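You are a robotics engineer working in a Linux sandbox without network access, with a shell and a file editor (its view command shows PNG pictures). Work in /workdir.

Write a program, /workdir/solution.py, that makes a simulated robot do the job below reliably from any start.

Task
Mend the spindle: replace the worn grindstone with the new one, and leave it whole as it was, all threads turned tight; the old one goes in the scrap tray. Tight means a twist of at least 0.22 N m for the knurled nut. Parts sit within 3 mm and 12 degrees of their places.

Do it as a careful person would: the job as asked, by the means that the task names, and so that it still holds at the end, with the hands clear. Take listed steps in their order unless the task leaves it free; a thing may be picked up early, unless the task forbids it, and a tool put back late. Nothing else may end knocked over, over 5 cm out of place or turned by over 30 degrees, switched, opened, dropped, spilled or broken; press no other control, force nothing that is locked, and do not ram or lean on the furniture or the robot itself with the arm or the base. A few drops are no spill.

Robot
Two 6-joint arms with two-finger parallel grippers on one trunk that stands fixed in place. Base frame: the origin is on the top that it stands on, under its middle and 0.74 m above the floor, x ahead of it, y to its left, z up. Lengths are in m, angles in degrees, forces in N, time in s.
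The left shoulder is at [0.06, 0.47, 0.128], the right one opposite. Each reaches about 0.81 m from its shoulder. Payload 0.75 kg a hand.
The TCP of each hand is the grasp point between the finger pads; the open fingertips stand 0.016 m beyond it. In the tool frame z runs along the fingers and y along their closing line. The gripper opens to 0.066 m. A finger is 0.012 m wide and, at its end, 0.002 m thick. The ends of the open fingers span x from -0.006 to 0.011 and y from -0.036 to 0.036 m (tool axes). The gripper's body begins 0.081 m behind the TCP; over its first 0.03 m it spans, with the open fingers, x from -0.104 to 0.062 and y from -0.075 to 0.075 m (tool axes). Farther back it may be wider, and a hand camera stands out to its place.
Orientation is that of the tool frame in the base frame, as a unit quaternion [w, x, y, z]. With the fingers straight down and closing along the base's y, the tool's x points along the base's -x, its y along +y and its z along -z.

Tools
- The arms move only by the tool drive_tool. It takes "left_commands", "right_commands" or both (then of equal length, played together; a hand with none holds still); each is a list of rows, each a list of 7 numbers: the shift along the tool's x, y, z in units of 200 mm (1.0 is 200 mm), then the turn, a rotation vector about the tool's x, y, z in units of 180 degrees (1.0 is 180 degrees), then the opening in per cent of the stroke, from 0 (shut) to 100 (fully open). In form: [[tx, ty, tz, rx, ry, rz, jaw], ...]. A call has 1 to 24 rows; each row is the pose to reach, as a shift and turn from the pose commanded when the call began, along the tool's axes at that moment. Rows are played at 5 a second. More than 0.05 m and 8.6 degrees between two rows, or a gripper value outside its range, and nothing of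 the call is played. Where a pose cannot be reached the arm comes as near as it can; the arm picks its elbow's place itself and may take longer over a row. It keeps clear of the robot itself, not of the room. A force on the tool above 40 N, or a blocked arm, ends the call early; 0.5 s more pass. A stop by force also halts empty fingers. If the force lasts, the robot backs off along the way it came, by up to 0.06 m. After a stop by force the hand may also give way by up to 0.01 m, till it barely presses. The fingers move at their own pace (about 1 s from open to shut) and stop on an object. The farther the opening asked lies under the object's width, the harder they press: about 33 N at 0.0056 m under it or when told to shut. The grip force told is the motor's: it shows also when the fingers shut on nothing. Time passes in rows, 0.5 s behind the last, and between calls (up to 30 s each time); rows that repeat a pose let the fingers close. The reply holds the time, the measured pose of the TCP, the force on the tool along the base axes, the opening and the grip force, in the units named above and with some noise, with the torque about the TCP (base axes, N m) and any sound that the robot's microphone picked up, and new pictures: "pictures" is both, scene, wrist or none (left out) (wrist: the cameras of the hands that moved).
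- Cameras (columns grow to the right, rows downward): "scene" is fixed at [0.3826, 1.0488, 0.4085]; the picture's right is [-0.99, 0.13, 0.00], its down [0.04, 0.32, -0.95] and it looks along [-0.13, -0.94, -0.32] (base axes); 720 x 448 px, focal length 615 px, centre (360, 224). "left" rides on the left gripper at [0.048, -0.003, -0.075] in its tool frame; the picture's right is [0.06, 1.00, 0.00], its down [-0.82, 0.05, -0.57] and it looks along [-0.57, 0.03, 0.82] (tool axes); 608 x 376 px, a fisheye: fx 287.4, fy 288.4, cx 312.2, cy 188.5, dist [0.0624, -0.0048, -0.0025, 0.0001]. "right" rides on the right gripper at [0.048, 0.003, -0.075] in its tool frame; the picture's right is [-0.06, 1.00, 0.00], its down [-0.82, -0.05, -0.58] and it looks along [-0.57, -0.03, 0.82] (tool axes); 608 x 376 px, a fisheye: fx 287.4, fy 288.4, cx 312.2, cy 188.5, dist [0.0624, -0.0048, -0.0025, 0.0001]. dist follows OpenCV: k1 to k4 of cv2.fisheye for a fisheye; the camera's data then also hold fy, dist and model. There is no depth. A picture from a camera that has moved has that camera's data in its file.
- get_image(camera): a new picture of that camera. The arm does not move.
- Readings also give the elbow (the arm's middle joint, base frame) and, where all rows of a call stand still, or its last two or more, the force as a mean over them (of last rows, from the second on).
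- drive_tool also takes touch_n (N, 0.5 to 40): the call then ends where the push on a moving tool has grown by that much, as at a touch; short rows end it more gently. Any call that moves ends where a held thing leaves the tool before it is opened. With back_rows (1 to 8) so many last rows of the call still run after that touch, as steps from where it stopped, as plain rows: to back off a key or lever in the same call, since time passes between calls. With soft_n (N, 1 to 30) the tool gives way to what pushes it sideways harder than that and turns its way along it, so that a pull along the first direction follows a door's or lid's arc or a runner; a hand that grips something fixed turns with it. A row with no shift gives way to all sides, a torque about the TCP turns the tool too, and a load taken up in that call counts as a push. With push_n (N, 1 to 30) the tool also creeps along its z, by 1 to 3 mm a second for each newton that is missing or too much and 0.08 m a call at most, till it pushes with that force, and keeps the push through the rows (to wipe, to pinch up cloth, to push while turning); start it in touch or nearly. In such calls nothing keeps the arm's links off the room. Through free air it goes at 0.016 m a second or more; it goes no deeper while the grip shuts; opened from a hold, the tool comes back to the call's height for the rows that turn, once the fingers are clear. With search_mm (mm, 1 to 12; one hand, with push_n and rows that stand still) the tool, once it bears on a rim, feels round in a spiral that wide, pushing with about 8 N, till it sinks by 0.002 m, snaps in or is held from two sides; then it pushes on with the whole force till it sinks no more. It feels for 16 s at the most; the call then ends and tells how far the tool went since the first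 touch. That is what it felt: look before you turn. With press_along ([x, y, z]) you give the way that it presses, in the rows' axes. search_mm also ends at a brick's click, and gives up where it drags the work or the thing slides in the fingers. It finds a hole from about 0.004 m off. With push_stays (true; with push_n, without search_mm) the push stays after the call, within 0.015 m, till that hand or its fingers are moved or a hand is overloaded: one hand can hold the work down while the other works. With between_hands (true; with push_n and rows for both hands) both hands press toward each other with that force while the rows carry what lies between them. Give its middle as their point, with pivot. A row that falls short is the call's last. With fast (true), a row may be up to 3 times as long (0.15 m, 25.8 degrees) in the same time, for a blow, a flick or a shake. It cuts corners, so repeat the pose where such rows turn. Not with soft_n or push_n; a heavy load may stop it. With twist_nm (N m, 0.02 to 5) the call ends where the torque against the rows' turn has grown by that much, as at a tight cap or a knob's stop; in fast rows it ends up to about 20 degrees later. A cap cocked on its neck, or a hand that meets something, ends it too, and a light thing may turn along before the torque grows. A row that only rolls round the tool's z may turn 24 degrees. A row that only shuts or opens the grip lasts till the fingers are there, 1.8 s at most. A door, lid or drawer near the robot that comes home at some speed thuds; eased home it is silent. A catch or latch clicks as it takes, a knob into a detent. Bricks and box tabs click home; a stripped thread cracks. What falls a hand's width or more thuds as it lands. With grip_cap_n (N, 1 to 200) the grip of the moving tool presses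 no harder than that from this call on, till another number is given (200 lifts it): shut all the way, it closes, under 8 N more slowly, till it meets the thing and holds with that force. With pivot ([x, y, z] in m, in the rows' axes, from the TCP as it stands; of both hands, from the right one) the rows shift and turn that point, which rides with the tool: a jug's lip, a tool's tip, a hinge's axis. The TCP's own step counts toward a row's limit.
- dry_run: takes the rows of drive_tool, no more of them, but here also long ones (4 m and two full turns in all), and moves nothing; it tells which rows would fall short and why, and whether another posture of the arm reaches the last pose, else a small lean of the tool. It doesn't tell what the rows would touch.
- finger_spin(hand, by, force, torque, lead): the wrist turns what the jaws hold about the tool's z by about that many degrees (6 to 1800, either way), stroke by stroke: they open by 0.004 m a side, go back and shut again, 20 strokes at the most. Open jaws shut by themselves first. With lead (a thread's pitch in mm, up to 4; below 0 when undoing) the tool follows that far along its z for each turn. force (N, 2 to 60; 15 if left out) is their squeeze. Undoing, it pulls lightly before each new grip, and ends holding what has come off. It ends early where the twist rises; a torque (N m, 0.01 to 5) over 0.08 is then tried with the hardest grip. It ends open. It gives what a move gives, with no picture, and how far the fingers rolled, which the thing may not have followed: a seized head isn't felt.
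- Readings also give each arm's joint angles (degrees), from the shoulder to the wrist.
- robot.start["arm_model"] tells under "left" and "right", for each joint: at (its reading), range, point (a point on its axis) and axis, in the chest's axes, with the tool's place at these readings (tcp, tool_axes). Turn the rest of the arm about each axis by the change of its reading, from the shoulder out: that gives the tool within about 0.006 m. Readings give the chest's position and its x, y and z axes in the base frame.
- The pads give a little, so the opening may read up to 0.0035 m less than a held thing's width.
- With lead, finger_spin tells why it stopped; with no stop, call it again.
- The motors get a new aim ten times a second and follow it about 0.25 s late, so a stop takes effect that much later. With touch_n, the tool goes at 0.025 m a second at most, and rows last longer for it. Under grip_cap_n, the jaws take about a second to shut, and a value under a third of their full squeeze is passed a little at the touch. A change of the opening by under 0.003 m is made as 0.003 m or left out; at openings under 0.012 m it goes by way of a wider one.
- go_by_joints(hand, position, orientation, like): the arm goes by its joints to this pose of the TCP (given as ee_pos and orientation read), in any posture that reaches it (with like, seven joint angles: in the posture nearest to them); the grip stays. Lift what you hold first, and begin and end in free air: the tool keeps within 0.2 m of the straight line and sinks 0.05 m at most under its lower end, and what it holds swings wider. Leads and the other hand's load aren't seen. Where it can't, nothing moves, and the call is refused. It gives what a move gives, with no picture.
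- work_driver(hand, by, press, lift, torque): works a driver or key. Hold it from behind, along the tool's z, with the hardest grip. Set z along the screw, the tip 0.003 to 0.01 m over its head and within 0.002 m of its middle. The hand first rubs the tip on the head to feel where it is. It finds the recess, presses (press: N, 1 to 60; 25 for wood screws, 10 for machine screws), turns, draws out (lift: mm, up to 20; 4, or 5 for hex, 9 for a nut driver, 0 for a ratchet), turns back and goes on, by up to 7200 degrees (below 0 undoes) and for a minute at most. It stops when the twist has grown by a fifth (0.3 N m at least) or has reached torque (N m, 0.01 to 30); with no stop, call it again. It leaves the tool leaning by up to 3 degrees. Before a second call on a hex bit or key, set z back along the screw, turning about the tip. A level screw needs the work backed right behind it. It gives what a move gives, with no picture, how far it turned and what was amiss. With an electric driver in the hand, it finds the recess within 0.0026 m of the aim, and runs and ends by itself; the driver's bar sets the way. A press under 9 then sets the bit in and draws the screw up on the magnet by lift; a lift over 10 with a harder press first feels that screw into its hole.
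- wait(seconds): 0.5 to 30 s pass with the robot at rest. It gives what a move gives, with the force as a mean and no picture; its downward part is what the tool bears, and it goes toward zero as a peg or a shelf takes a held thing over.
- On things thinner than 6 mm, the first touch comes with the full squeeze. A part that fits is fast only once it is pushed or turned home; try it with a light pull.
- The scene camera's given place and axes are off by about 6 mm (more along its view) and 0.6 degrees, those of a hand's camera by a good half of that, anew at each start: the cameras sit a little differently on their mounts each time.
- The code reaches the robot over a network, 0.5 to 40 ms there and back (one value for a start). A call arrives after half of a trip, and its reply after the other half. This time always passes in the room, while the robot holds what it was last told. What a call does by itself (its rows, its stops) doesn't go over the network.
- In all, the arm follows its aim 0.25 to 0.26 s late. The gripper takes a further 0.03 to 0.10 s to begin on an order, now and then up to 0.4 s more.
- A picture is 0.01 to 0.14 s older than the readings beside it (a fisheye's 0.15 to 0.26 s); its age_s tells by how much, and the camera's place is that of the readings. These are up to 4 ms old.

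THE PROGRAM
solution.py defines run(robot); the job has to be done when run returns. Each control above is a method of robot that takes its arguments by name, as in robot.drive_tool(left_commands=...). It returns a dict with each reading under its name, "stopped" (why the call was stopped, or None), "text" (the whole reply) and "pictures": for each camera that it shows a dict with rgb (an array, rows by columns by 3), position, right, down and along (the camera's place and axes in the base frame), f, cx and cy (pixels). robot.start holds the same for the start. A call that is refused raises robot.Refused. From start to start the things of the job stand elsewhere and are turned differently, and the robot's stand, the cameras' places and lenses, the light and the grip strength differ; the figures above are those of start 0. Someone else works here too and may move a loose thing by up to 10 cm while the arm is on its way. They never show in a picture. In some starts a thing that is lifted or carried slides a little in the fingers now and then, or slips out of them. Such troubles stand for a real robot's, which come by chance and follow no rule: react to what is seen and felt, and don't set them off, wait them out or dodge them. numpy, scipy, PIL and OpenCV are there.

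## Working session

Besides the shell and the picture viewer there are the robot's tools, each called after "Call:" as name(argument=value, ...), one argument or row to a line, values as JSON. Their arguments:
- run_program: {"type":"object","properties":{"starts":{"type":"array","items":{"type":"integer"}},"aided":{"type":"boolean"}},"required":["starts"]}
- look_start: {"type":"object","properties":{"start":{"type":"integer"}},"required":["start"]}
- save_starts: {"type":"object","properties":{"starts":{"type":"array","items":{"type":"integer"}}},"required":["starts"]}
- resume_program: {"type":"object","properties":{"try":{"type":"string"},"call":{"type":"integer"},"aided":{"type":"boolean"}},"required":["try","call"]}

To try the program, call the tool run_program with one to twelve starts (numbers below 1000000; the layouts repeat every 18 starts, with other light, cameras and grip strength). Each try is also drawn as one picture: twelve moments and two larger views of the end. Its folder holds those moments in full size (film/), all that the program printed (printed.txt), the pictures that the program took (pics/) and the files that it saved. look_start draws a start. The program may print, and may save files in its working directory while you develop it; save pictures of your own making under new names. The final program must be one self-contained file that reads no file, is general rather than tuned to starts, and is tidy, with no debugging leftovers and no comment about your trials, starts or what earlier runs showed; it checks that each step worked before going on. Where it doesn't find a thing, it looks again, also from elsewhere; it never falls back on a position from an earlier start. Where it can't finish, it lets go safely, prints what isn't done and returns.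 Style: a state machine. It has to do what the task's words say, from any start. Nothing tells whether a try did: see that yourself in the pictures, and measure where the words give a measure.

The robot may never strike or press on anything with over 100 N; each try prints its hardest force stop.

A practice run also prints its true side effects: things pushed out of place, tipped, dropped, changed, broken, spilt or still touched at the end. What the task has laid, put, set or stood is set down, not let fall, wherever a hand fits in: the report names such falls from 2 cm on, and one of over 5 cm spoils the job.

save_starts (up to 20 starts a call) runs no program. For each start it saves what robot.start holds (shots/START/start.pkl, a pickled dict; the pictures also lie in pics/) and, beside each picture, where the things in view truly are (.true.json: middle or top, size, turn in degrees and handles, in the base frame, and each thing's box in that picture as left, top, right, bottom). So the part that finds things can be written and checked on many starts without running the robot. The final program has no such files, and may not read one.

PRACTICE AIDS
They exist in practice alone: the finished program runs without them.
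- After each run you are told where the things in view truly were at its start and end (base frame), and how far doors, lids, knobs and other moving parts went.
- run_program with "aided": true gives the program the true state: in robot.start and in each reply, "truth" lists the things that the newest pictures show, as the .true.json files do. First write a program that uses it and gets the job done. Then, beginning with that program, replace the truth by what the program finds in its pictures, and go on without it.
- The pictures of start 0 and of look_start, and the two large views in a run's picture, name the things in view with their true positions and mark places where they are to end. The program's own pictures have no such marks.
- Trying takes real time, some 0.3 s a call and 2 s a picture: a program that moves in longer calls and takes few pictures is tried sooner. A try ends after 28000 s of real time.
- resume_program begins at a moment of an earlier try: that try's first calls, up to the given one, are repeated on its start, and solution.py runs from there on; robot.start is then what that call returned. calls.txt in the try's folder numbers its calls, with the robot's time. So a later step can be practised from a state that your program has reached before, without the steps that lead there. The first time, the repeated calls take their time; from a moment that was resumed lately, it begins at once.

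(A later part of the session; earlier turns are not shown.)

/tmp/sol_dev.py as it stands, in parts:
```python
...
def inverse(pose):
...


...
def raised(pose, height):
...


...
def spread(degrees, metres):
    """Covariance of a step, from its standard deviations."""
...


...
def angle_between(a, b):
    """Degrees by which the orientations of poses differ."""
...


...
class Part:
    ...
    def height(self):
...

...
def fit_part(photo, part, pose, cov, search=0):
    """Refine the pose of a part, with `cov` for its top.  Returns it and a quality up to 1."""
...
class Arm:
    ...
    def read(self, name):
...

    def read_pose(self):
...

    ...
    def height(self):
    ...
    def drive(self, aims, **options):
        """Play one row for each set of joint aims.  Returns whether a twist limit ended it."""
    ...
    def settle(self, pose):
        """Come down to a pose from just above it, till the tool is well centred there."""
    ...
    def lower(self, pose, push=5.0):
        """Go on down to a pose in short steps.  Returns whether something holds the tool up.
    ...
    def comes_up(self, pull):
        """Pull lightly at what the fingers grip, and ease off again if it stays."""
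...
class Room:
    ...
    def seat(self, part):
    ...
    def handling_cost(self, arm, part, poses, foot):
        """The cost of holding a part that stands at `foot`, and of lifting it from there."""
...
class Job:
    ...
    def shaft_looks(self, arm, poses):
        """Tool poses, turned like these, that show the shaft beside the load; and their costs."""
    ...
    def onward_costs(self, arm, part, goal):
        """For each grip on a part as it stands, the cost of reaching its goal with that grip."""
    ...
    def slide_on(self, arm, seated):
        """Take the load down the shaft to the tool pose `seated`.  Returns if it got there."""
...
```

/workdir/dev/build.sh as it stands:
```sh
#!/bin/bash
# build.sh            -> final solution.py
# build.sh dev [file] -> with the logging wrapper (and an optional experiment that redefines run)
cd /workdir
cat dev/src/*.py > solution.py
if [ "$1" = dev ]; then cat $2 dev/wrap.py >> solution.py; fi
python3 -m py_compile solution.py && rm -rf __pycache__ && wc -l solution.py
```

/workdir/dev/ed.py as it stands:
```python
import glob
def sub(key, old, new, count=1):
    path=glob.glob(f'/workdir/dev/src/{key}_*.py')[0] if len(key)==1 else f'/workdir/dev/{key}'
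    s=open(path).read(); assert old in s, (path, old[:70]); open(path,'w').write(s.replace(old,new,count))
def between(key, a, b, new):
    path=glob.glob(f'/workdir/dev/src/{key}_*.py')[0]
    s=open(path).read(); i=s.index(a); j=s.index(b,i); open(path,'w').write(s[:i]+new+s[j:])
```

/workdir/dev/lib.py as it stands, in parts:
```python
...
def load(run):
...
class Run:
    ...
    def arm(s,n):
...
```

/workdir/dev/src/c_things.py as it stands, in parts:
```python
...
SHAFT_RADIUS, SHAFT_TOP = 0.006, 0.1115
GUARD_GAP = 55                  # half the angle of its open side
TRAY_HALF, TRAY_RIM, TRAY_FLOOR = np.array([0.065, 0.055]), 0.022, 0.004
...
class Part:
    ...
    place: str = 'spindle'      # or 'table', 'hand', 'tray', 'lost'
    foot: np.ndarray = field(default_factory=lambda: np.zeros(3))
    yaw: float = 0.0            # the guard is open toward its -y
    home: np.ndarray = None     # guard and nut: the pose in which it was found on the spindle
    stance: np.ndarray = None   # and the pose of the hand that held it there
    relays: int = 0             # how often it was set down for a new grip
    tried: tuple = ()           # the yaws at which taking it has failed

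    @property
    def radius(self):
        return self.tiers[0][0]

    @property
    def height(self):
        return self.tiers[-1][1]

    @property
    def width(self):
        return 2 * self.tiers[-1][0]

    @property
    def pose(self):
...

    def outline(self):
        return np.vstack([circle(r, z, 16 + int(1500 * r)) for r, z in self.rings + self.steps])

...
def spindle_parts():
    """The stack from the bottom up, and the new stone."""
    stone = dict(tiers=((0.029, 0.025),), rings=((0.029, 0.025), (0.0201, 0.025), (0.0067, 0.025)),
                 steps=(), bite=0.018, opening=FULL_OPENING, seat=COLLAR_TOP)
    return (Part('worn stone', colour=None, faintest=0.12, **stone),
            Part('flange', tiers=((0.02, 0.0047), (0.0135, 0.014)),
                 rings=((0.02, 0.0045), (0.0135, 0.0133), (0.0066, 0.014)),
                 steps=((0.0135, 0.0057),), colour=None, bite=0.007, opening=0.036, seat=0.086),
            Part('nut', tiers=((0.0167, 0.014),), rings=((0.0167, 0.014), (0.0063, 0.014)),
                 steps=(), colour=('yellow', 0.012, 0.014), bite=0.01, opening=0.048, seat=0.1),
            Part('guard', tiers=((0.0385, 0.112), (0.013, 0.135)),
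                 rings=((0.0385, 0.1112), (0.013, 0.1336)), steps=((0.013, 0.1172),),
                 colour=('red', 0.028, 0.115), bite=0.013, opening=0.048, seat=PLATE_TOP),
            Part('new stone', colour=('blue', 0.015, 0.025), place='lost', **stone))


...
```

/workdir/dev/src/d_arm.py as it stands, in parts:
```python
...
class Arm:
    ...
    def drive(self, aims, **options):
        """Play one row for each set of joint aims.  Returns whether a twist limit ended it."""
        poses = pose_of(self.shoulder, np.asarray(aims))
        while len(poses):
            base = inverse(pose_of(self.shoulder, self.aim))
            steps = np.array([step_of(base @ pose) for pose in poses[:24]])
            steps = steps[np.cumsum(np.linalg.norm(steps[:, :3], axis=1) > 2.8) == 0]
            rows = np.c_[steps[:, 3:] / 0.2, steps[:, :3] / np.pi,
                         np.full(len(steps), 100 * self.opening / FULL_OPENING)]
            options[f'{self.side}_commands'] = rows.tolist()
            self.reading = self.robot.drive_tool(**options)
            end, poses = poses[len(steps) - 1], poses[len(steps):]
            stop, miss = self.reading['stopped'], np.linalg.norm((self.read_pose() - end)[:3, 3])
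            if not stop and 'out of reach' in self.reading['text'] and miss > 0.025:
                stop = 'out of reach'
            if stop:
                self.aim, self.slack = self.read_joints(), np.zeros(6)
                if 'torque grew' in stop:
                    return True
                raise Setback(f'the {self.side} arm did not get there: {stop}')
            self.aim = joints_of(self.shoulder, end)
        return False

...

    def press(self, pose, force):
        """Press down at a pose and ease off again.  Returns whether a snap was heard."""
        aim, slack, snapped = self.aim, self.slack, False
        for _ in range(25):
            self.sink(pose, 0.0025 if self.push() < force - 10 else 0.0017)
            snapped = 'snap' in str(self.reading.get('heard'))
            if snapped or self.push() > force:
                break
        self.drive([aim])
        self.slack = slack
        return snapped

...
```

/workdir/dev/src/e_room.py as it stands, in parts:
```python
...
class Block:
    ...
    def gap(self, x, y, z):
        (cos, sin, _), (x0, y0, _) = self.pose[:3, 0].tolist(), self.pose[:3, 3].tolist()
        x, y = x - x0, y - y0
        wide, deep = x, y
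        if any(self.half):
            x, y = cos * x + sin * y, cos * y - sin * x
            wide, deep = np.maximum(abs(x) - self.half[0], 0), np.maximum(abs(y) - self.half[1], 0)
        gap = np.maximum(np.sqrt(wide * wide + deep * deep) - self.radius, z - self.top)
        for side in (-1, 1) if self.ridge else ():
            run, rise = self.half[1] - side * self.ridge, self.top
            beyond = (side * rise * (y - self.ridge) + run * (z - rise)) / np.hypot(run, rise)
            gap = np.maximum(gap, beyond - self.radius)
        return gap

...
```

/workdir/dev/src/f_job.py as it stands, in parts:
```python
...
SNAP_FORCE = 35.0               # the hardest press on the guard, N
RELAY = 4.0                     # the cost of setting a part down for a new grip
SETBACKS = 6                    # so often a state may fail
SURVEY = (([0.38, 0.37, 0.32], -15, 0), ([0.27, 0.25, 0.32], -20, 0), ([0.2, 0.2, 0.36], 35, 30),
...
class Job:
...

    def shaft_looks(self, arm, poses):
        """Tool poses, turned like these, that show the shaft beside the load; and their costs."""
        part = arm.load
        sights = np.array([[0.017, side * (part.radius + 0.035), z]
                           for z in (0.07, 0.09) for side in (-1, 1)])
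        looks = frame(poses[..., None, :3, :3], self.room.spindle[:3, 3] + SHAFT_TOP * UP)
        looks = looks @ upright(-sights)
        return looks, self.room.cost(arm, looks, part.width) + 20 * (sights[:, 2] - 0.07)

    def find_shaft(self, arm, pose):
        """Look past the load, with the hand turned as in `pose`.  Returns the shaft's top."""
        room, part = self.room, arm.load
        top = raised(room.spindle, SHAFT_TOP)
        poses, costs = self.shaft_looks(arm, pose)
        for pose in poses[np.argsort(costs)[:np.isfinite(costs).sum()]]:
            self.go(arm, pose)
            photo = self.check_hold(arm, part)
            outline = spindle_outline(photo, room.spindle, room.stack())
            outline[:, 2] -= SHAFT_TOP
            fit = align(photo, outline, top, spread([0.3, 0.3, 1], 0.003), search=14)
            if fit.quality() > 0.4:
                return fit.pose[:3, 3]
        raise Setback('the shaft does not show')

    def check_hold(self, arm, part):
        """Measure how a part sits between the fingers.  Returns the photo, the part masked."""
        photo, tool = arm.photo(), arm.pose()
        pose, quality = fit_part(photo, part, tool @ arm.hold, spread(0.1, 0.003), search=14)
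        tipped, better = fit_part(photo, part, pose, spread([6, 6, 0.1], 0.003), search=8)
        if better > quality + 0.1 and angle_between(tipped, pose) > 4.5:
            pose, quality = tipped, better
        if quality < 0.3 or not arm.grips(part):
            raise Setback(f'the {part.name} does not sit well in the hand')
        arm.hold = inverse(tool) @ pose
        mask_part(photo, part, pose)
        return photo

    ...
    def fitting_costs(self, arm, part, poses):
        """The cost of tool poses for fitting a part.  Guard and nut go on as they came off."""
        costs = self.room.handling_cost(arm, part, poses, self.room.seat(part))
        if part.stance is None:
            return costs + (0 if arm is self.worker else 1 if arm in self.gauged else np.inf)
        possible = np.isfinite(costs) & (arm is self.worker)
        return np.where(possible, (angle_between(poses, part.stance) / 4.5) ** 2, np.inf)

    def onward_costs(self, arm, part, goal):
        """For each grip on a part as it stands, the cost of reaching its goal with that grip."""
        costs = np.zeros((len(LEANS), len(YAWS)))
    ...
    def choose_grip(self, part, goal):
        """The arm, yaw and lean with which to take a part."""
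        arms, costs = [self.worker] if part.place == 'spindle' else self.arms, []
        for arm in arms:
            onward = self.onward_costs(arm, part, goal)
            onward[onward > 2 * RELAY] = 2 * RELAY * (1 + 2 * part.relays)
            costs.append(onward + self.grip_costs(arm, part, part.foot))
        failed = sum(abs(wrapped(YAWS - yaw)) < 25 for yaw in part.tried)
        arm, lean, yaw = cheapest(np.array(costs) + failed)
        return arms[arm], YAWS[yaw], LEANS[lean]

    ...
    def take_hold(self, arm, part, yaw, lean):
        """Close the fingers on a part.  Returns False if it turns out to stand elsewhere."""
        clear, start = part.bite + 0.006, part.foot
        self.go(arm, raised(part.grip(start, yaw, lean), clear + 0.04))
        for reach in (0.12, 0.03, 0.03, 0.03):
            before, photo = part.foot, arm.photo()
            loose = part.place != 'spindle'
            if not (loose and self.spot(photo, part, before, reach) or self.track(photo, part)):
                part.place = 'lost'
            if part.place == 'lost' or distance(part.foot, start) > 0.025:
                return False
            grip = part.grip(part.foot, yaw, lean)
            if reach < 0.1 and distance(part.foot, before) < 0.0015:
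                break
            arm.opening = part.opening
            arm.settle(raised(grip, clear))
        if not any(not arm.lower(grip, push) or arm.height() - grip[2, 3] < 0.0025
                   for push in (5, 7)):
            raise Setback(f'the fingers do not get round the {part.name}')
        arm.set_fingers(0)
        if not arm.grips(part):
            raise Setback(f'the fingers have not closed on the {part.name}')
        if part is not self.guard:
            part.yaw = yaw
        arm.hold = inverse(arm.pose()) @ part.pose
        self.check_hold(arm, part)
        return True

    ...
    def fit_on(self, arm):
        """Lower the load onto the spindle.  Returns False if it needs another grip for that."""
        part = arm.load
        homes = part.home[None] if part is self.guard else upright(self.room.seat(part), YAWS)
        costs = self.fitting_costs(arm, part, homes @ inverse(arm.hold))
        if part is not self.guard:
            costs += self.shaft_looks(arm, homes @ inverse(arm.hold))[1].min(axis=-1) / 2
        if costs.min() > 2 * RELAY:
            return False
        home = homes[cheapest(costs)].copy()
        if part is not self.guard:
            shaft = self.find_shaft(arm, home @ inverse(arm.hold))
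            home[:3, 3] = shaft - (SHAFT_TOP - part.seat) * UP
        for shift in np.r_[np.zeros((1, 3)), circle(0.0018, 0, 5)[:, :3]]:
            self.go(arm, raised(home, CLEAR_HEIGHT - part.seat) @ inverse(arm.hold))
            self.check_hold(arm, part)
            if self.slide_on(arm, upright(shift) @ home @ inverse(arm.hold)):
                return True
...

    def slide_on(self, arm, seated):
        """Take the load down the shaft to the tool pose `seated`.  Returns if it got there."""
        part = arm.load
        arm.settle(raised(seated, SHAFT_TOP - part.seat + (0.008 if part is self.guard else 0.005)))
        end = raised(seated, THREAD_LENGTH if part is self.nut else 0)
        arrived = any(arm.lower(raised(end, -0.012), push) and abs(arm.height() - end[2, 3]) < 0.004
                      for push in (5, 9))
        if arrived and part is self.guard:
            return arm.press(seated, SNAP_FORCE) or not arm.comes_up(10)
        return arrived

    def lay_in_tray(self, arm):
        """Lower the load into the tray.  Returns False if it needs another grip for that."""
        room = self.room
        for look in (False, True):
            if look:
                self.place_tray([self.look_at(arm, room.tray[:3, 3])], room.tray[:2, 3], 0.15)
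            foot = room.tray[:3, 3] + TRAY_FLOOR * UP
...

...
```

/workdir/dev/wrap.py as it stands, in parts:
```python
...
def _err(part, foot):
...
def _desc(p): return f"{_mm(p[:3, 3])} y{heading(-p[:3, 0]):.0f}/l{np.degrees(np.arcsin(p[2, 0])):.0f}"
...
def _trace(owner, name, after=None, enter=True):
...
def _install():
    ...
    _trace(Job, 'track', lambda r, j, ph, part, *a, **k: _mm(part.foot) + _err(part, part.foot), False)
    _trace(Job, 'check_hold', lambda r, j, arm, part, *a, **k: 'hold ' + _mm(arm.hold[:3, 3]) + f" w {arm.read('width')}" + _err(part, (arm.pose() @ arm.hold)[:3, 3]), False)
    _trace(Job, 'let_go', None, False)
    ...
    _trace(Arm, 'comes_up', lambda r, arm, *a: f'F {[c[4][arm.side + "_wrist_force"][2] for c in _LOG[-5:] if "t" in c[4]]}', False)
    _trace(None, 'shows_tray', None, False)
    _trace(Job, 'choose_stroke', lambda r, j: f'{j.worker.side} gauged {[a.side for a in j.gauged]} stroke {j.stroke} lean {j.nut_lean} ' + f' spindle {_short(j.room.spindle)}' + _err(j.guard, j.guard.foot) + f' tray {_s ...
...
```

View /workdir/view/m.png

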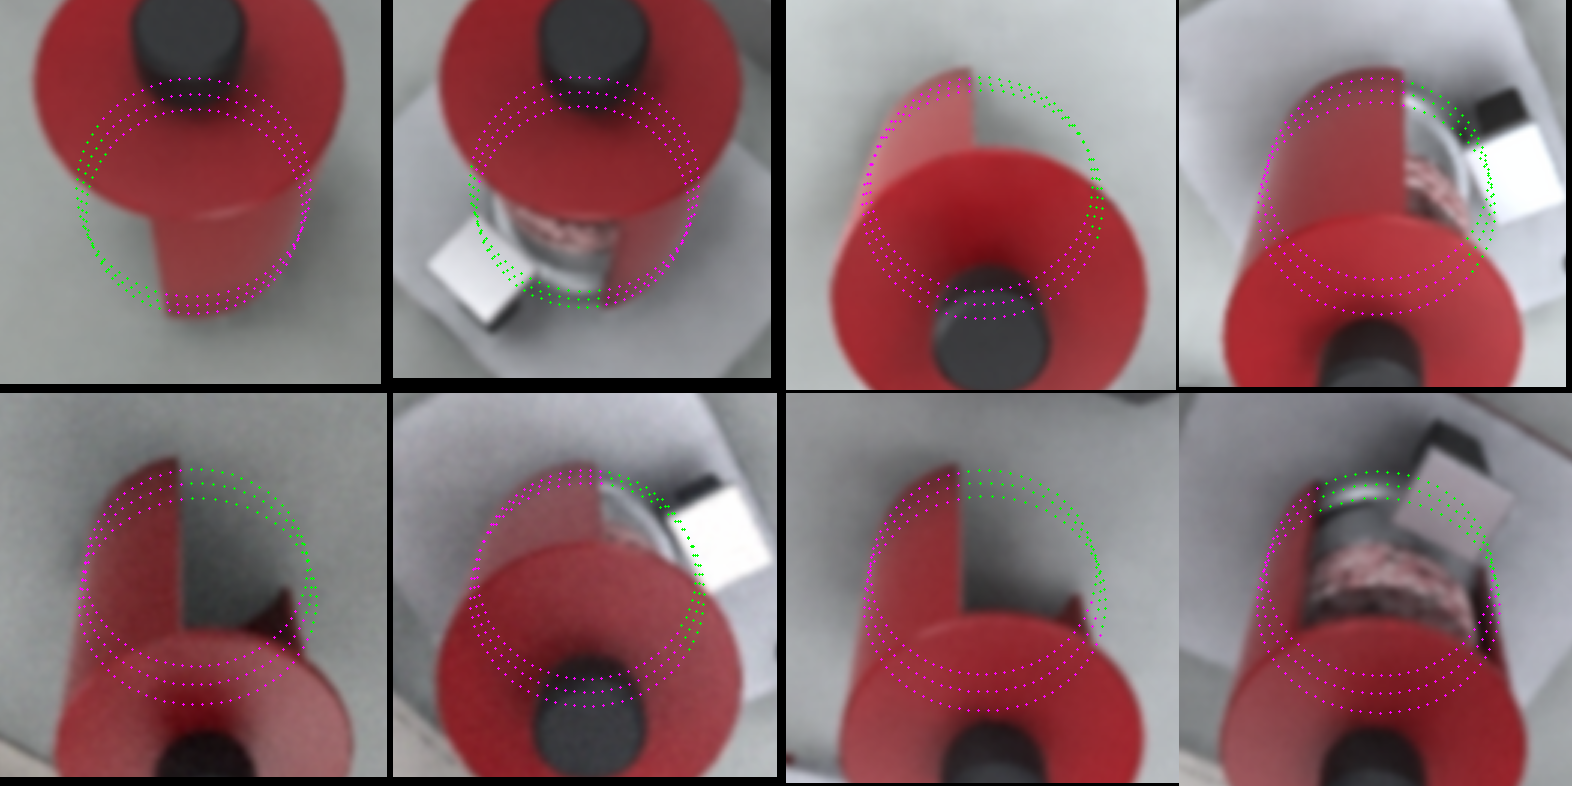

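```bash
cd /workdir; cat > /tmp/e.py <<'EOF'
exec(open('/workdir/dev/ed.py').read())
sub('c','GUARD_GAP = 55  ','GUARD_GAP = 59  ')
sub('c',"bite=0.013, opening=0.048, seat=PLATE_TOP),","bite=0.0145, opening=0.048, seat=PLATE_TOP),")
# block heights are relative to their poses
sub('e',"""(cos, sin, _), (x0, y0, _) = self.pose[:3, 0].tolist(), self.pose[:3, 3].tolist()
        x, y = x - x0, y - y0""","""(cos, sin, _), (x0, y0, z0) = self.pose[:3, 0].tolist(), self.pose[:3, 3].tolist()
        x, y, z = x - x0, y - y0, z - z0""")
# seeking the hole
sub('d','''        """Play one row for each set of joint aims.  Returns whether a twist limit ended it."""''',
'''        """Play a row for each set of joint aims.  Returns whether a twist or a hole ended it."""''')
sub('d',"if 'torque grew' in stop:","if 'torque grew' in stop or 'it sank' in stop:")
sub('d','''    def press(self, pose, force):''','''    def feel_for_hole(self):
        """Rub the load round on what holds it up.  Returns whether it sank in."""
        down = -self.read_pose()[2, :3]
        return self.drive([self.aim] * 2, push_n=7, search_mm=3, press_along=down.tolist())

    def press(self, pose, force):''')
between('f','    def slide_on(self, arm, seated):','    def lay_in_tray','''    def slide_on(self, arm, seated):
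        """Take the load down the shaft to the tool pose `seated`.  Returns if it got there."""
        part = arm.load
        arm.settle(raised(seated, SHAFT_TOP - part.seat + (0.008 if part is self.guard else 0.005)))
        end = raised(seated, THREAD_LENGTH if part is self.nut else 0)
        for push in (5, 7, 7, 7):
            if not arm.lower(raised(end, -0.012), push):
                return False
            if arm.height() - end[2, 3] < 0.004:
                return part is not self.guard or arm.press(end, SNAP_FORCE) or not arm.comes_up(10)
            if push > 5:
                if part is self.guard or not arm.feel_for_hole():
                    return False
                end[:2, 3] = arm.pose()[:2, 3]
        return False

''')
# planner consistency
sub('c','''    def outline(self):''','''    @property
    def relay_cost(self):
        """What it costs to set it down for a new grip, against the awkwardness of poses."""
        return 8.0 * (1 + 2 * self.relays)

    def outline(self):''')
sub('f',"RELAY = 4.0                     # the cost of setting a part down for a new grip\n","")
sub('f','''            onward = self.onward_costs(arm, part, goal)
            onward[onward > 2 * RELAY] = 2 * RELAY * (1 + 2 * part.relays)
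''','''            onward = np.minimum(self.onward_costs(arm, part, goal), part.relay_cost)
''')
sub('f','''        costs = self.room.handling_cost(arm, part, poses, self.room.seat(part))
        if part.stance is None:
            return costs + (0 if arm is self.worker else 1 if arm in self.gauged else np.inf)
        possible = np.isfinite(costs) & (arm is self.worker)
        return np.where(possible, (angle_between(poses, part.stance) / 4.5) ** 2, np.inf)
''','''        costs = self.room.handling_cost(arm, part, poses, self.room.seat(part))
        if part.stance is not None:
            possible = np.isfinite(costs) & (arm is self.worker)
            costs = np.where(possible, (angle_between(poses, part.stance) / 4.5) ** 2, np.inf)
        if part is not self.guard:
            costs += self.shaft_looks(arm, part, poses)[1].min(axis=-1) / 2
        return costs + (0 if arm is self.worker else 1 if arm in self.gauged else np.inf)
''')
sub('f','''    def shaft_looks(self, arm, poses):
        """Tool poses, turned like these, that show the shaft beside the load; and their costs."""
        part = arm.load
''','''    def shaft_looks(self, arm, part, poses):
        """Tool poses, turned like these, that show the shaft beside a load; and their costs."""
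''')
sub('f',"self.shaft_looks(arm, pose)","self.shaft_looks(arm, part, pose)")
sub('f','''        if part is not self.guard:
            costs += self.shaft_looks(arm, homes @ inverse(arm.hold))[1].min(axis=-1) / 2
        if costs.min() > 2 * RELAY:''','''        if costs.min() > part.relay_cost + 1:''')
sub('f',"            if costs.min() > 2 * RELAY:","            if costs.min() > arm.load.relay_cost + 1:")
# tilt in the hand
sub('f','''        tipped, better = fit_part(photo, part, pose, spread([6, 6, 0.1], 0.003), search=8)
        if better > quality + 0.1 and angle_between(tipped, pose) > 4.5:
            pose, quality = tipped, better
''','''        tipped, better = fit_part(photo, part, pose, spread([4, 4, 0.1], 0.003), search=8)
        glaring = better > quality + 0.1 and angle_between(tipped, pose) > 8
        if glaring or (part in (self.guard, self.new) and better > quality - 0.03):
            pose, quality = tipped, better
''')
sub('wrap.py',"""+ f" w {arm.read('width')}" + _err(part""","""+ f" w {arm.read('width')} tip {np.degrees(np.arccos(min(1, (arm.pose() @ arm.hold)[2, 2]))):.1f}" + _err(part""")
sub('wrap.py',"    _trace(None, 'shows_tray', None, False)","    _trace(None, 'shows_tray', None, False); _trace(Arm, 'feel_for_hole', lambda r, arm: _desc(arm.pose()), False)")
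EOF
python3 /tmp/e.py; grep -n RELAY dev/src/*.py; cat dev/t_plan.py; dev/build.sh dev
```

```text
"""offline planning check with true layouts"""
from lib import *
from t_cal import Fake
import time
def layout(s):
    T={}
    for f in glob.glob(f'/workdir/shots/{s}/pics/*.true.json'):
        for t in json.load(open(f))['things']:
            if 'centre' in t: T[t['name']]=t
    D=pickle.load(open('/tmp/surv.pkl','rb'))
    if s in D: T={**D[s][2],**T}
    return T
def setup(s):
    T=layout(s); j=Job(Fake(s)); r=j.room; P=lambda n: upright(np.r_[T[n]['centre'][:2],0],T[n]['yaw'])
    r.spindle=P('wheel guard'); r.tray=P('scrap tray'); r.leaflet=P('leaflet') if 'leaflet' in T else upright([.43,.02,0],-135); r.ground=0
    for p in j.parts[:4]: p.foot=r.spindle[:3,3]+p.seat*UP
    j.guard.yaw=T['wheel guard']['yaw']; j.new.foot=P('new grindstone')[:3,3]; j.new.place='table'
    pts=grid(np.arange(0,.6,.02),span(.5,.02)).reshape(-1,3); loc=apply(inverse(r.spindle),pts)
    r.spots=pts[(loc[:,1]>-.3)&(loc[:,1]<.45)]
    j.worker=min(j.arms,key=lambda a:distance(a.shoulder,j.guard.foot)); return j
def desc(p): return f"{heading(-p[:3,0]):.0f}/{np.degrees(np.arcsin(p[2,0])):.0f}"
def take(j,p,goal):
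    if p is j.nut and p.place=='spindle': arm,yaw,lean=j.worker,j.stroke[1],j.nut_lean
    else: arm,yaw,lean=j.choose_grip(p,goal)
    g=p.grip(p.foot,yaw,lean)
    if p is not j.guard: p.yaw=yaw
    if p in (j.guard,j.nut) and p.home is None: p.home,p.stance=p.pose,g
    arm.hold=inverse(g)@p.pose; arm.load=p; p.place='hand'; return arm,f'{arm.side[0]}{desc(g)}'
def park(j,arm,goal):
    P=j.choose_spot(arm,goal); p=arm.load; p.foot=P[:3,3]; p.yaw=heading(P[:3,0]); p.place='table'; arm.load=None
    return f'>({P[0,3]:.2f},{P[1,3]:.2f})'
if __name__=='__main__':
  for s in map(int,sys.argv[1:]) if sys.argv[1:] else range(18):
    j=setup(s); t0=time.time(); j.choose_stroke(); h=[a for a in j.arms if a is not j.worker][0]
    j.room.ground=LEAFLET_TOP-.01; hc=j.look_costs(h,j.guard.foot+.05*UP,25,h.sign*110)[1].min(); j.room.ground=0; j.gauged=[j.worker]+[h]*int(hc<=5)
    o=f'{s:2d} h{hc:.1f} stroke {j.stroke[0]}..{j.stroke[1]}/{j.nut_lean}'
    try:
        for p in (j.guard,j.nut,j.flange):
            a,d=take(j,p,'table'); o+=f' {p.name[0].upper()}:{d}'+park(j,a,'spindle')
        for p,goal in ((j.worn,'tray'),(j.new,'spindle'),(j.flange,'spindle'),(j.nut,'spindle'),(j.guard,'spindle')):
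            o+=f' {p.name[:3]}:'
            for k in range(3):
                a,d=take(j,p,goal); o+=d
                if goal=='tray':
                    foot=j.room.tray[:3,3]+.004*UP; c=j.room.handling_cost(a,p,upright(foot,YAWS)@inverse(a.hold),foot).min(); x=f'/{j.look_costs(a,foot)[1].min():.1f}'
                else:
                    homes=p.home[None] if p is j.guard else upright(j.room.seat(p),YAWS); foot=j.room.seat(p)
                    cs=j.fitting_costs(a,p,homes@inverse(a.hold)); cs=cs+(0 if p is j.guard else j.shaft_looks(a,homes@inverse(a.hold))[1].min(-1)/2); c=cs.min(); R=(homes[np.argmin(cs)]@inverse(a.hold))[:3,:3]
                    sights=np.array([[.017,sd*(p.radius+.035),z] for z in (.07,.09) for sd in (-1,1)]); x='' if p is j.guard else f'/{j.room.cost(a,frame(R,j.room.spindle[:3,3]+SHAFT_TOP*UP-sights@R.T),p.width).min():.1f}'
                if c<=2*RELAY: o+=f'[{c:.1f}{x}]'; p.place=goal; p.foot=foot; a.load=None; break
                o+=park(j,a,goal); p.relays+=1
    except Setback as e: o+=' !!'+str(e)
    print(o,f'{time.time()-t0:.1f}s')
1866 solution.py
```

```bash
cd /workdir; python3 - <<'EOF'
exec(open('/workdir/dev/ed.py').read())
sub('t_plan.py',"cs=cs+(0 if p is j.guard else j.shaft_looks(a,homes@inverse(a.hold))[1].min(-1)/2); ","")
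sub('t_plan.py',"if c<=2*RELAY:","if c<=p.relay_cost+1:")
EOF
cd dev; python3 t_plan.py 2>&1 | cut -c1-330
```

```text
 0 h1.6 stroke 160..440/0 G:l-60/-0>(0.20,0.36) N:l80/-0>(0.36,0.26) F:l-60/-0>(0.36,0.46) wor:l-60/5[0.1/2.4] new:l50/5[1.3/0.0] fla:l-30/-0[2.4/0.0] nut:l20/-0[0.1/0.2] gua:l-80/-0[0.0] 1.2s
 1 h1.8 stroke 150..430/0 G:l-70/-0>(0.38,0.18) N:l70/-0>(0.22,0.32) F:l-70/-0>(0.24,0.44) wor:l-70/5[0.1/2.5] new:l-160/5[1.3/0.0] fla:l-30/5[2.4/0.0] nut:l40/-0[0.1/0.2] gua:l-40/-0[0.0] 0.9s
 2 h1.6 stroke 160..440/0 G:l-60/-0>(0.44,0.20) N:l80/-0>(0.22,0.32) F:l-60/-0>(0.12,0.26) wor:l-60/5[0.1/2.4] new:l20/5[1.3/0.0] fla:l30/5[2.4/0.0] nut:l-10/-0[0.1/0.2] gua:l-40/-0[0.0] 0.9s
 3 h1.6 stroke -70..40/20 G:r-10/15>(0.28,-0.14) N:r40/20>(0.28,0.06) F:r-10/15>(0.28,-0.34) wor:r10/15[0.5/2.4] new:l-60/15[2.8/0.1] fla:r20/15[3.1/0.1] nut:r-40/20[0.0/0.0] gua:r60/15[0.0] 5.3s
 4 h1.8 stroke -60..90/10 G:l-10/10>(0.34,0.10) N:l90/10>(0.20,-0.04) F:l-10/10>(0.30,0.30) wor:l-0/10>(0.28,-0.08)r20/-0[0.0/2.4] new:l-30/10[1.5/0.0] fla:l-30/10[2.6/0.0] nut:l-20/10[0.1/0.2] gua:l-0/10[0.0] 2.0s
 5 h1.6 stroke 160..440/0 G:l-60/-0>(0.44,0.18) N:l80/-0>(0.26,0.04) F:l-60/-0>(0.14,0.26) wor:l-60/5[0.1/2.4] new:l-20/20[1.7/0.0] fla:l-110/-0[2.4/0.0] nut:l-60/-0[0.1/0.2] gua:l-40/-0[0.0] 0.9s
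 6 h1.8 stroke -60..90/10 G:l-10/10>(0.34,0.10) N:l90/10>(0.20,-0.04) F:l-10/10>(0.10,0.24) wor:l-0/10>(0.28,-0.08)r20/-0[0.0/2.4] new:l-30/10[1.5/0.0] fla:l10/10[2.6/0.0] nut:l-20/10[0.1/0.2] gua:l-0/10[0.0] 2.8s
 7 h1.6 stroke 160..440/0 G:l-60/-0>(0.20,0.36) N:l80/-0>(0.36,0.26) F:l-60/-0>(0.52,0.28) wor:l-60/5[0.1/2.4] new:l40/25[2.2/0.0] fla:l-0/-0[2.4/0.0] nut:l20/-0[0.1/0.2] gua:l-80/-0[0.0] 1.0s
 8 h1.6 stroke 160..440/0 G:l-60/-0>(0.20,0.36) N:l80/-0>(0.36,0.26) F:l-60/-0>(0.48,0.24) wor:l-60/5[0.1/2.4] new:l20/20[1.9/0.0] fla:l-30/-0[2.4/0.0] nut:l20/-0[0.1/0.2] gua:l-80/-0[0.0] 0.9s
 9 h1.8 stroke -60..90/10 G:l-10/10>(0.34,0.10) N:l90/10>(0.14,0.24) F:l-10/10>(0.20,-0.04) wor:l-50/40[5.7/2.8] new:l-40/10[1.5/0.0] fla:l-20/10[2.6/0.0] nut:l60/10[0.1/0.2] gua:l-0/10[0.0] 0.7s
10 h1.6 stroke 160..440/0 G:l-60/-0>(0.20,0.36) N:l80/-0>(0.38,0.22) F:l-60/-0>(0.36,0.46) wor:l-60/5[0.1/2.4] new:l30/20[1.7/0.0] fla:l-30/-0[2.4/0.0] nut:l40/-0[0.1/0.2] gua:l-80/-0[0.0] 1.1s
11 h1.6 stroke 150..430/0 G:l-50/5>(0.10,0.28) N:l70/-0>(0.30,0.16) F:l-50/5>(0.28,0.26) wor:l-50/5[0.1/2.4] new:r-20/40[7.2/1.2] fla:l-120/5[2.4/0.0] nut:l40/-0[0.1/0.2] gua:l10/5[0.0] 0.7s
12 h1.6 stroke 160..440/0 G:l-60/-0>(0.20,0.36) N:l80/-0>(0.36,0.26) F:l-60/-0>(0.24,0.02) wor:l-60/5[0.1/2.4] new:l-10/20[1.7/0.0] fla:l-110/-0[2.4/0.0] nut:l60/-0[0.1/0.2] gua:l-80/-0[0.0] 0.8s
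13 h1.4 stroke -90..80/10 G:r-10/5>(0.20,-0.24) N:r80/10>(0.32,-0.04) F:r-10/5>(0.42,-0.12) wor:r10/10[0.2/2.4] new:l-0/10[2.8/0.1] fla:r50/5[2.7/0.1] nut:r30/10[0.1/0.1] gua:r60/5[0.0] 1.1s
14 h1.6 stroke 160..440/0 G:l-60/-0>(0.20,0.36) N:l80/-0>(0.38,0.22) F:l-60/-0>(0.20,0.04) wor:l-60/5[0.1/2.4] new:l40/30[2.4/0.0] fla:l-120/-0[2.4/0.0] nut:l40/-0[0.1/0.2] gua:l-80/-0[0.0] 0.8s
15 h1.8 stroke -60..90/10 G:l-10/10>(0.34,0.10) N:l90/10>(0.20,0.24) F:l-10/10>(0.20,-0.04) wor:l-50/40[5.7/2.8] new:l-10/10[1.5/0.0] fla:l-20/10[2.6/0.0] nut:l50/10[0.1/0.2] gua:l-0/10[0.0] 0.7s
16 h1.6 stroke 160..440/0 G:l-60/-0>(0.20,0.36) N:l80/-0>(0.36,0.26) F:l-60/-0>(0.20,0.04) wor:l-60/5[0.1/2.4] new:l20/30[2.6/0.0] fla:l-120/-0[2.4/0.0] nut:l60/-0[0.1/0.2] gua:l-80/-0[0.0] 0.7s
17 h1.1 stroke -80..200/0 G:r60/-0>(0.42,-0.18) N:r-160/-0>(0.44,-0.48) F:r60/-0>(0.54,-0.42) wor:r60/5[0.7/2.4] new:l20/25[3.3/0.1] fla:r-20/-0[2.4/0.0] nut:r-40/-0[0.1/0.2] gua:r40/-0[0.0] 4.6s
```

Call:
run_program(
  starts=[47,19,20,31,40,33,32,23],
  aided=true,
)

```text
start 47: the program ran to its end; ended at 646 s after 543 calls; force stops 1, the hardest at 40 N; side effects: none; picture: runs/031_start47/film.png
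truly, at the start (base frame, m): new grindstone middle [0.029, -0.114, 0.013], turned -49.0 degrees; clamp flange middle [0.177, 0.106, 0.093], turned -135.0 degrees; wheel guard middle [0.177, 0.106, 0.08], turned -135.0 degrees; worn grindstone middle [0.177, 0.106, 0.074], turned -135.0 degrees; scrap tray top [0.382, 0.325, 0.004], turned -135.0 degrees; scrap tray middle [0.382, 0.325, 0.011], turned -135.0 degrees
truly, at the end (base frame, m): new grindstone middle [0.177, 0.106, 0.074], turned -105.0 degrees; clamp flange middle [0.177, 0.106, 0.093], turned -126.0 degrees; wheel guard middle [0.177, 0.106, 0.08], turned -133.0 degrees; worn grindstone middle [0.381, 0.316, 0.017], turned -125.0 degrees; scrap tray top [0.383, 0.325, 0.004], turned -135.0 degrees; scrap tray middle [0.383, 0.325, 0.011], turned -135.0 degrees
252 Trouble while trying to fit the new stone: the right arm did not get there: out of reach
287 Trouble while trying to fit the new stone: the right arm did not get there: stopped in row 7 (right hand): the force on the tool passed its limit at 40 N (the readings are from after the stop); the commanded pose is now the measured one
calls 543 t 646.3 real 944 from 11:42:21 cpu 48

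start 19: the program ran to its end; ended at 575 s after 517 calls; force stops 0; side effects: none; picture: runs/031_start19/film.png
truly, at the start (base frame, m): new grindstone middle [0.23, 0.049, 0.013], turned -135.0 degrees; clamp flange middle [0.177, 0.177, 0.093], turned -135.0 degrees; wheel guard middle [0.177, 0.177, 0.08], turned -135.0 degrees; worn grindstone middle [0.177, 0.177, 0.074], turned -135.0 degrees; scrap tray top [0.382, 0.396, 0.004], turned -135.0 degrees; scrap tray middle [0.382, 0.396, 0.011], turned -135.0 degrees; leaflet middle [0.289, -0.129, 0.133], turned -140.0 degrees
truly, at the end (base frame, m): new grindstone middle [0.177, 0.176, 0.074], turned -155.0 degrees; clamp flange middle [0.177, 0.176, 0.093], turned -106.0 degrees; wheel guard middle [0.177, 0.177, 0.08], turned -143.0 degrees; worn grindstone middle [0.377, 0.391, 0.017], turned -75.0 degrees; scrap tray top [0.382, 0.396, 0.004], turned -135.0 degrees; scrap tray middle [0.382, 0.396, 0.011], turned -135.0 degrees; leaflet middle [0.289, -0.129, 0.133], turned -140.0 degrees
calls 517 t 574.6 real 888 from 11:42:21 cpu 46

start 20: the program ran to its end; ended at 620 s after 526 calls; force stops 0; side effects: none; picture: runs/031_start20/film.png
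truly, at the start (base frame, m): new grindstone middle [0.192, 0.027, 0.013], turned 18.0 degrees; clamp flange middle [0.247, 0.177, 0.093], turned -135.0 degrees; knurled nut middle [0.247, 0.177, 0.107], turned -135.0 degrees; wheel guard middle [0.248, 0.177, 0.08], turned -135.0 degrees; worn grindstone middle [0.247, 0.177, 0.074], turned -135.0 degrees; scrap tray top [0.453, 0.396, 0.004], turned -135.0 degrees; scrap tray middle [0.453, 0.396, 0.011], turned -135.0 degrees; leaflet middle [0.527, 0.04, 0.133], turned -146.0 degrees
truly, at the end (base frame, m): new grindstone middle [0.248, 0.177, 0.074], turned -63.0 degrees; clamp flange middle [0.248, 0.177, 0.093], turned -75.0 degrees; knurled nut middle [0.247, 0.177, 0.107], turned 149.0 degrees; wheel guard middle [0.248, 0.177, 0.08], turned -137.0 degrees; worn grindstone middle [0.455, 0.398, 0.017], turned -85.0 degrees; scrap tray top [0.453, 0.396, 0.004], turned -135.0 degrees; scrap tray middle [0.453, 0.396, 0.011], turned -135.0 degrees
calls 526 t 620.4 real 943 from 11:41:57 cpu 50

start 31: the program ran to its end; ended at 569 s after 437 calls; force stops 0; side effects: none; picture: runs/031_start31/film.png
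truly, at the start (base frame, m): new grindstone middle [0.198, 0.14, 0.013], turned 20.0 degrees; clamp flange middle [0.177, -0.035, 0.093], turned 135.0 degrees; knurled nut middle [0.177, -0.035, 0.107], turned 135.0 degrees; wheel guard middle [0.177, -0.036, 0.08], turned 135.0 degrees; worn grindstone middle [0.177, -0.035, 0.074], turned 135.0 degrees; scrap tray top [0.396, -0.24, 0.004], turned 135.0 degrees; scrap tray middle [0.396, -0.24, 0.011], turned 135.0 degrees; leaflet middle [-0.107, -0.167, 0.133], turned 139.0 degrees
truly, at the end (base frame, m): new grindstone middle [0.177, -0.035, 0.074], turned -4.0 degrees; clamp flange middle [0.177, -0.035, 0.093], turned 134.0 degrees; knurled nut middle [0.114, 0.339, 0.017], turned -42.0 degrees; wheel guard middle [0.203, -0.241, 0.068], turned -135.0 degrees; worn grindstone middle [0.394, -0.239, 0.017], turned 145.0 degrees; scrap tray top [0.396, -0.24, 0.004], turned 135.0 degrees; scrap tray middle [0.396, -0.24, 0.011], turned 135.0 degrees
215 Trouble while trying to unscrew the nut: the right arm did not get there: stopped in row 14 (right hand): the held thing left the tool; the commanded pose is now the measured one
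345 Trouble while trying to fit the new stone: the left arm did not get there: stopped in row 4 (left hand): the held thing left the tool; the commanded pose is now the measured one
434 Trouble while trying to start the nut on its thread: no pose within reach is clear of the things around
435 Trouble while trying to start the nut on its thread: no pose within reach is clear of the things around
435 Trouble while trying to start the nut on its thread: no pose within reach is clear of the things around
435 Trouble while trying to start the nut on its thread: no pose within reach is clear of the things around
435 Trouble while trying to start the nut on its thread: no pose within reach is clear of the things around
435 Trouble while trying to start the nut on its thread: no pose within reach is clear of the things around
435 Not done: start the nut on its thread; run the nut down; tighten the nut; fit the guard; check that all is in place
calls 437 t 568.8 real 859 from 11:41:56 cpu 49

start 40: the program ran to its end; ended at 810 s after 636 calls; force stops 0; side effects: none; picture: runs/031_start40/film.png
truly, at the start (base frame, m): new grindstone middle [0.169, 0.275, 0.013], turned -93.0 degrees; clamp flange middle [0.15, 0.1, 0.093], turned 90.0 degrees; wheel guard middle [0.15, 0.1, 0.08], turned 90.0 degrees; worn grindstone middle [0.15, 0.1, 0.074], turned 90.0 degrees; scrap tray top [0.16, -0.2, 0.004], turned 90.0 degrees; scrap tray middle [0.16, -0.2, 0.011], turned 90.0 degrees
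truly, at the end (base frame, m): new grindstone middle [0.15, 0.1, 0.074], turned -74.0 degrees; clamp flange middle [0.15, 0.101, 0.093], turned 120.0 degrees; wheel guard middle [0.15, 0.1, 0.08], turned 92.0 degrees; worn grindstone middle [0.162, -0.206, 0.017], turned 121.0 degrees; scrap tray top [0.16, -0.2, 0.004], turned 90.0 degrees; scrap tray middle [0.16, -0.2, 0.011], turned 90.0 degrees
193 Trouble while trying to unscrew the nut: the left arm did not get there: stopped in row 20 (left hand): the held thing left the tool; the commanded pose is now the measured one
211 Trouble while trying to take off the flange: the left arm did not get there: stopped in row 5 (left hand): the held thing left the tool; the commanded pose is now the measured one
calls 636 t 810.2 real 1107 from 11:42:18 cpu 50

start 33: the program ran to its end; ended at 775 s after 545 calls; force stops 0; side effects: none; picture: runs/031_start33/film.png
truly, at the start (base frame, m): new grindstone middle [0.091, 0.278, 0.013], turned -117.0 degrees; clamp flange middle [0.15, 0.1, 0.093], turned 90.0 degrees; wheel guard middle [0.15, 0.1, 0.08], turned 90.0 degrees; worn grindstone middle [0.15, 0.1, 0.074], turned 90.0 degrees; scrap tray top [0.16, -0.2, 0.004], turned 90.0 degrees; scrap tray middle [0.16, -0.2, 0.011], turned 90.0 degrees
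truly, at the end (base frame, m): new grindstone middle [0.15, 0.1, 0.074], turned -137.0 degrees; clamp flange middle [0.15, 0.1, 0.093], turned -81.0 degrees; wheel guard middle [0.15, 0.1, 0.08], turned 90.0 degrees; worn grindstone middle [0.158, -0.209, 0.017], turned -149.0 degrees; scrap tray top [0.16, -0.2, 0.004], turned 90.0 degrees; scrap tray middle [0.16, -0.2, 0.011], turned 90.0 degrees
calls 545 t 774.7 real 1105 from 11:41:58 cpu 52

start 32: the program ran to its end; ended at 585 s after 508 calls; force stops 0; side effects: none; picture: runs/031_start32/film.png
truly, at the start (base frame, m): new grindstone middle [0.108, -0.063, 0.013], turned -173.0 degrees; clamp flange middle [0.247, 0.177, 0.093], turned -135.0 degrees; wheel guard middle [0.248, 0.177, 0.08], turned -135.0 degrees; worn grindstone middle [0.247, 0.177, 0.074], turned -135.0 degrees; scrap tray top [0.453, 0.396, 0.004], turned -135.0 degrees; scrap tray middle [0.453, 0.396, 0.011], turned -135.0 degrees
truly, at the end (base frame, m): new grindstone middle [0.248, 0.177, 0.074], turned 147.0 degrees; clamp flange middle [0.247, 0.176, 0.093], turned -135.0 degrees; wheel guard middle [0.248, 0.177, 0.08], turned -138.0 degrees; worn grindstone middle [0.45, 0.392, 0.017], turned -95.0 degrees; scrap tray top [0.453, 0.396, 0.004], turned -135.0 degrees; scrap tray middle [0.453, 0.396, 0.011], turned -135.0 degrees
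calls 508 t 584.7 real 881 from 11:42:18 cpu 46

start 23: the program ran to its end; ended at 644 s after 581 calls; force stops 0; side effects: none; picture: runs/031_start23/film.png
truly, at the start (base frame, m): new grindstone middle [0.115, 0.082, 0.013], turned 161.0 degrees; clamp flange middle [0.247, 0.177, 0.093], turned -135.0 degrees; knurled nut middle [0.247, 0.177, 0.107], turned -135.0 degrees; wheel guard middle [0.248, 0.177, 0.08], turned -135.0 degrees; worn grindstone middle [0.247, 0.177, 0.074], turned -135.0 degrees; scrap tray top [0.453, 0.396, 0.004], turned -135.0 degrees; scrap tray middle [0.453, 0.396, 0.011], turned -135.0 degrees
truly, at the end (base frame, m): new grindstone middle [0.247, 0.177, 0.074], turned 130.0 degrees; clamp flange middle [0.247, 0.176, 0.093], turned -136.0 degrees; knurled nut middle [0.247, 0.177, 0.107], turned -48.0 degrees; wheel guard middle [0.248, 0.177, 0.08], turned -133.0 degrees; worn grindstone middle [0.455, 0.398, 0.017], turned -95.0 degrees; scrap tray top [0.453, 0.396, 0.004], turned -135.0 degrees; scrap tray middle [0.453, 0.396, 0.011], turned -135.0 degrees
46 Trouble while trying to take off the guard: the left arm did not get there: stopped in row 10 (left hand): the held thing left the tool; the commanded pose is now the measured one
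70 Trouble while trying to take off the guard: the left arm did not get there: stopped in row 7 (left hand): the held thing left the tool; the commanded pose is now the measured one
calls 581 t 644.5 real 954 from 11:41:57 cpu 53
```

```bash
cd /workdir; python3 dev/scan.py 031 | cut -c1-250
```

```text
031_start19
  slide_on ['260', '304', '341', '463'] park 3 turns 16 looks 7
031_start20
  335 t=405 MOVED knurled nut [144. 279.   7.]->[182. 329.   7.] tilt 0 (last seen 334) in ['travel', 'go', 'take_hold', 'take']
  337 t=406 MOVED knurled nut [182. 329.   7.]->[199. 351.   7.] tilt 0 (last seen 335) in ['look_at', 'seek', 'take', 'bring']
  ! 336  404.8    seek nut
  slide_on ['263', '311', '356', '475'] park 3 turns 15 looks 8
031_start23
  91 t=127 SLIDE? wheel guard [ 2.1 -0.4  5.8] tilt 0->2 z 0.125 in ['move', 'take', 'take_off', 'guard_off']
  322 t=377 SLIDE? new grindstone [ 4.6 -3.9  3.4] tilt 1->1 z 0.157 in ['travel', 'go', 'find_shaft', 'fit_on']
  ! 46   84.9 Trouble while trying to take off the guard: the left arm did not get there: stopped in row 10 (left hand): the held thing left the tool; the commanded pose is now the measured one
  ! 48   87.6  seek guard
  ! 70  106.9   ** stopped: stopped in row 7 (left hand): the held thing left the tool; the commanded pose is now the measured one heard: None
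  ! 70  106.9 Trouble while trying to take off the guard: the left arm did not get there: stopped in row 7 (left hand): the held thing left the tool; the commanded pose is now the measured one
  ! 72  109.5  seek guard
  slide_on ['325', '375', '421', '532'] park 3 turns 16 looks 11
031_start31
  216 t=338 MOVED knurled nut [312. 164.  17.]->[147. 310.  17.] tilt 90 (last seen 215) in ['recover', 'attempt', 'run', 'run']
  217 t=340 MOVED knurled nut [147. 310.  17.]->[114. 339.  17.] tilt 90 (last seen 216) in ['recover', 'attempt', 'run', 'run']
  ! 215  337.5    ** stopped: stopped in row 14 (right hand): the held thing left the tool; the commanded pose is now the measured one heard: None
  ! 215  337.5 Trouble while trying to unscrew the nut: the right arm did not get there: stopped in row 14 (right hand): the held thing left the tool; the commanded pose is now the measured one
  ! 217  340.2  seek nut
  ! 345  480.3      ** stopped: stopped in row 4 (left hand): the held thing left the tool; the commanded pose is now the measured one heard: None
  ! 345  480.3 Trouble while trying to fit the new stone: the left arm did not get there: stopped in row 4 (left hand): the held thing left the tool; the commanded pose is now the measured one
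  ! 347  483.0  seek new stone
  slide_on ['370', '418'] park 3 turns 13 looks 20
031_start32
  slide_on ['262', '309', '344', '458'] park 3 turns 16 looks 7
031_start33
  244 t=381 SLIDE? worn grindstone [5.7 3.2 3.2] tilt 20->1 z 0.025 in ['travel', 'go', 'hover', 'lay_in_tray']
  slide_on ['281', '322', '360', '496'] park 3 turns 29 looks 7
031_start40
  524 t=712 MOVED wheel guard [337.  62.  68.]->[321.   2.  68.] tilt 0 (last seen 523) in ['travel', 'go', 'look_at', 'face_guard']
  546 t=732 SLIDE? wheel guard [ -2.5 -10.4   3.4] tilt 1->1 z 0.025 in ['travel', 'go', 'hover', 'park']
  ! 193  311.0    ** stopped: stopped in row 20 (left hand): the held thing left the tool; the commanded pose is now the measured one heard: None
  ! 193  311.0 Trouble while trying to unscrew the nut: the left arm did not get there: stopped in row 20 (left hand): the held thing left the tool; the commanded pose is now the measured one
  ! 195  313.6  seek nut
  ! 211  327.7   ** stopped: stopped in row 5 (left hand): the held thing left the tool; the commanded pose is now the measured one heard: None
  ! 211  327.7 Trouble while trying to take off the flange: the left arm did not get there: stopped in row 5 (left hand): the held thing left the tool; the commanded pose is now the measured one
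  ! 213  330.3  seek flange
  slide_on ['321', '365', '402', '585'] park 4 turns 29 looks 10
031_start47
  ! 252  318.9 Trouble while trying to fit the new stone: the right arm did not get there: out of reach
  ! 287  367.5    ** stopped: stopped in row 7 (right hand): the force on the tool passed its limit at 40 N (the readings are from after the stop); the commanded pose is now the measured one heard: None
  ! 287  367.5 Trouble while trying to fit the new stone: the right arm did not get there: stopped in row 7 (right hand): the force on the tool passed its limit at 40 N (the readings are from after the stop); the commanded p
  slide_on ['274', '293', '335', '372', '493'] park 3 turns 16 looks 8
```

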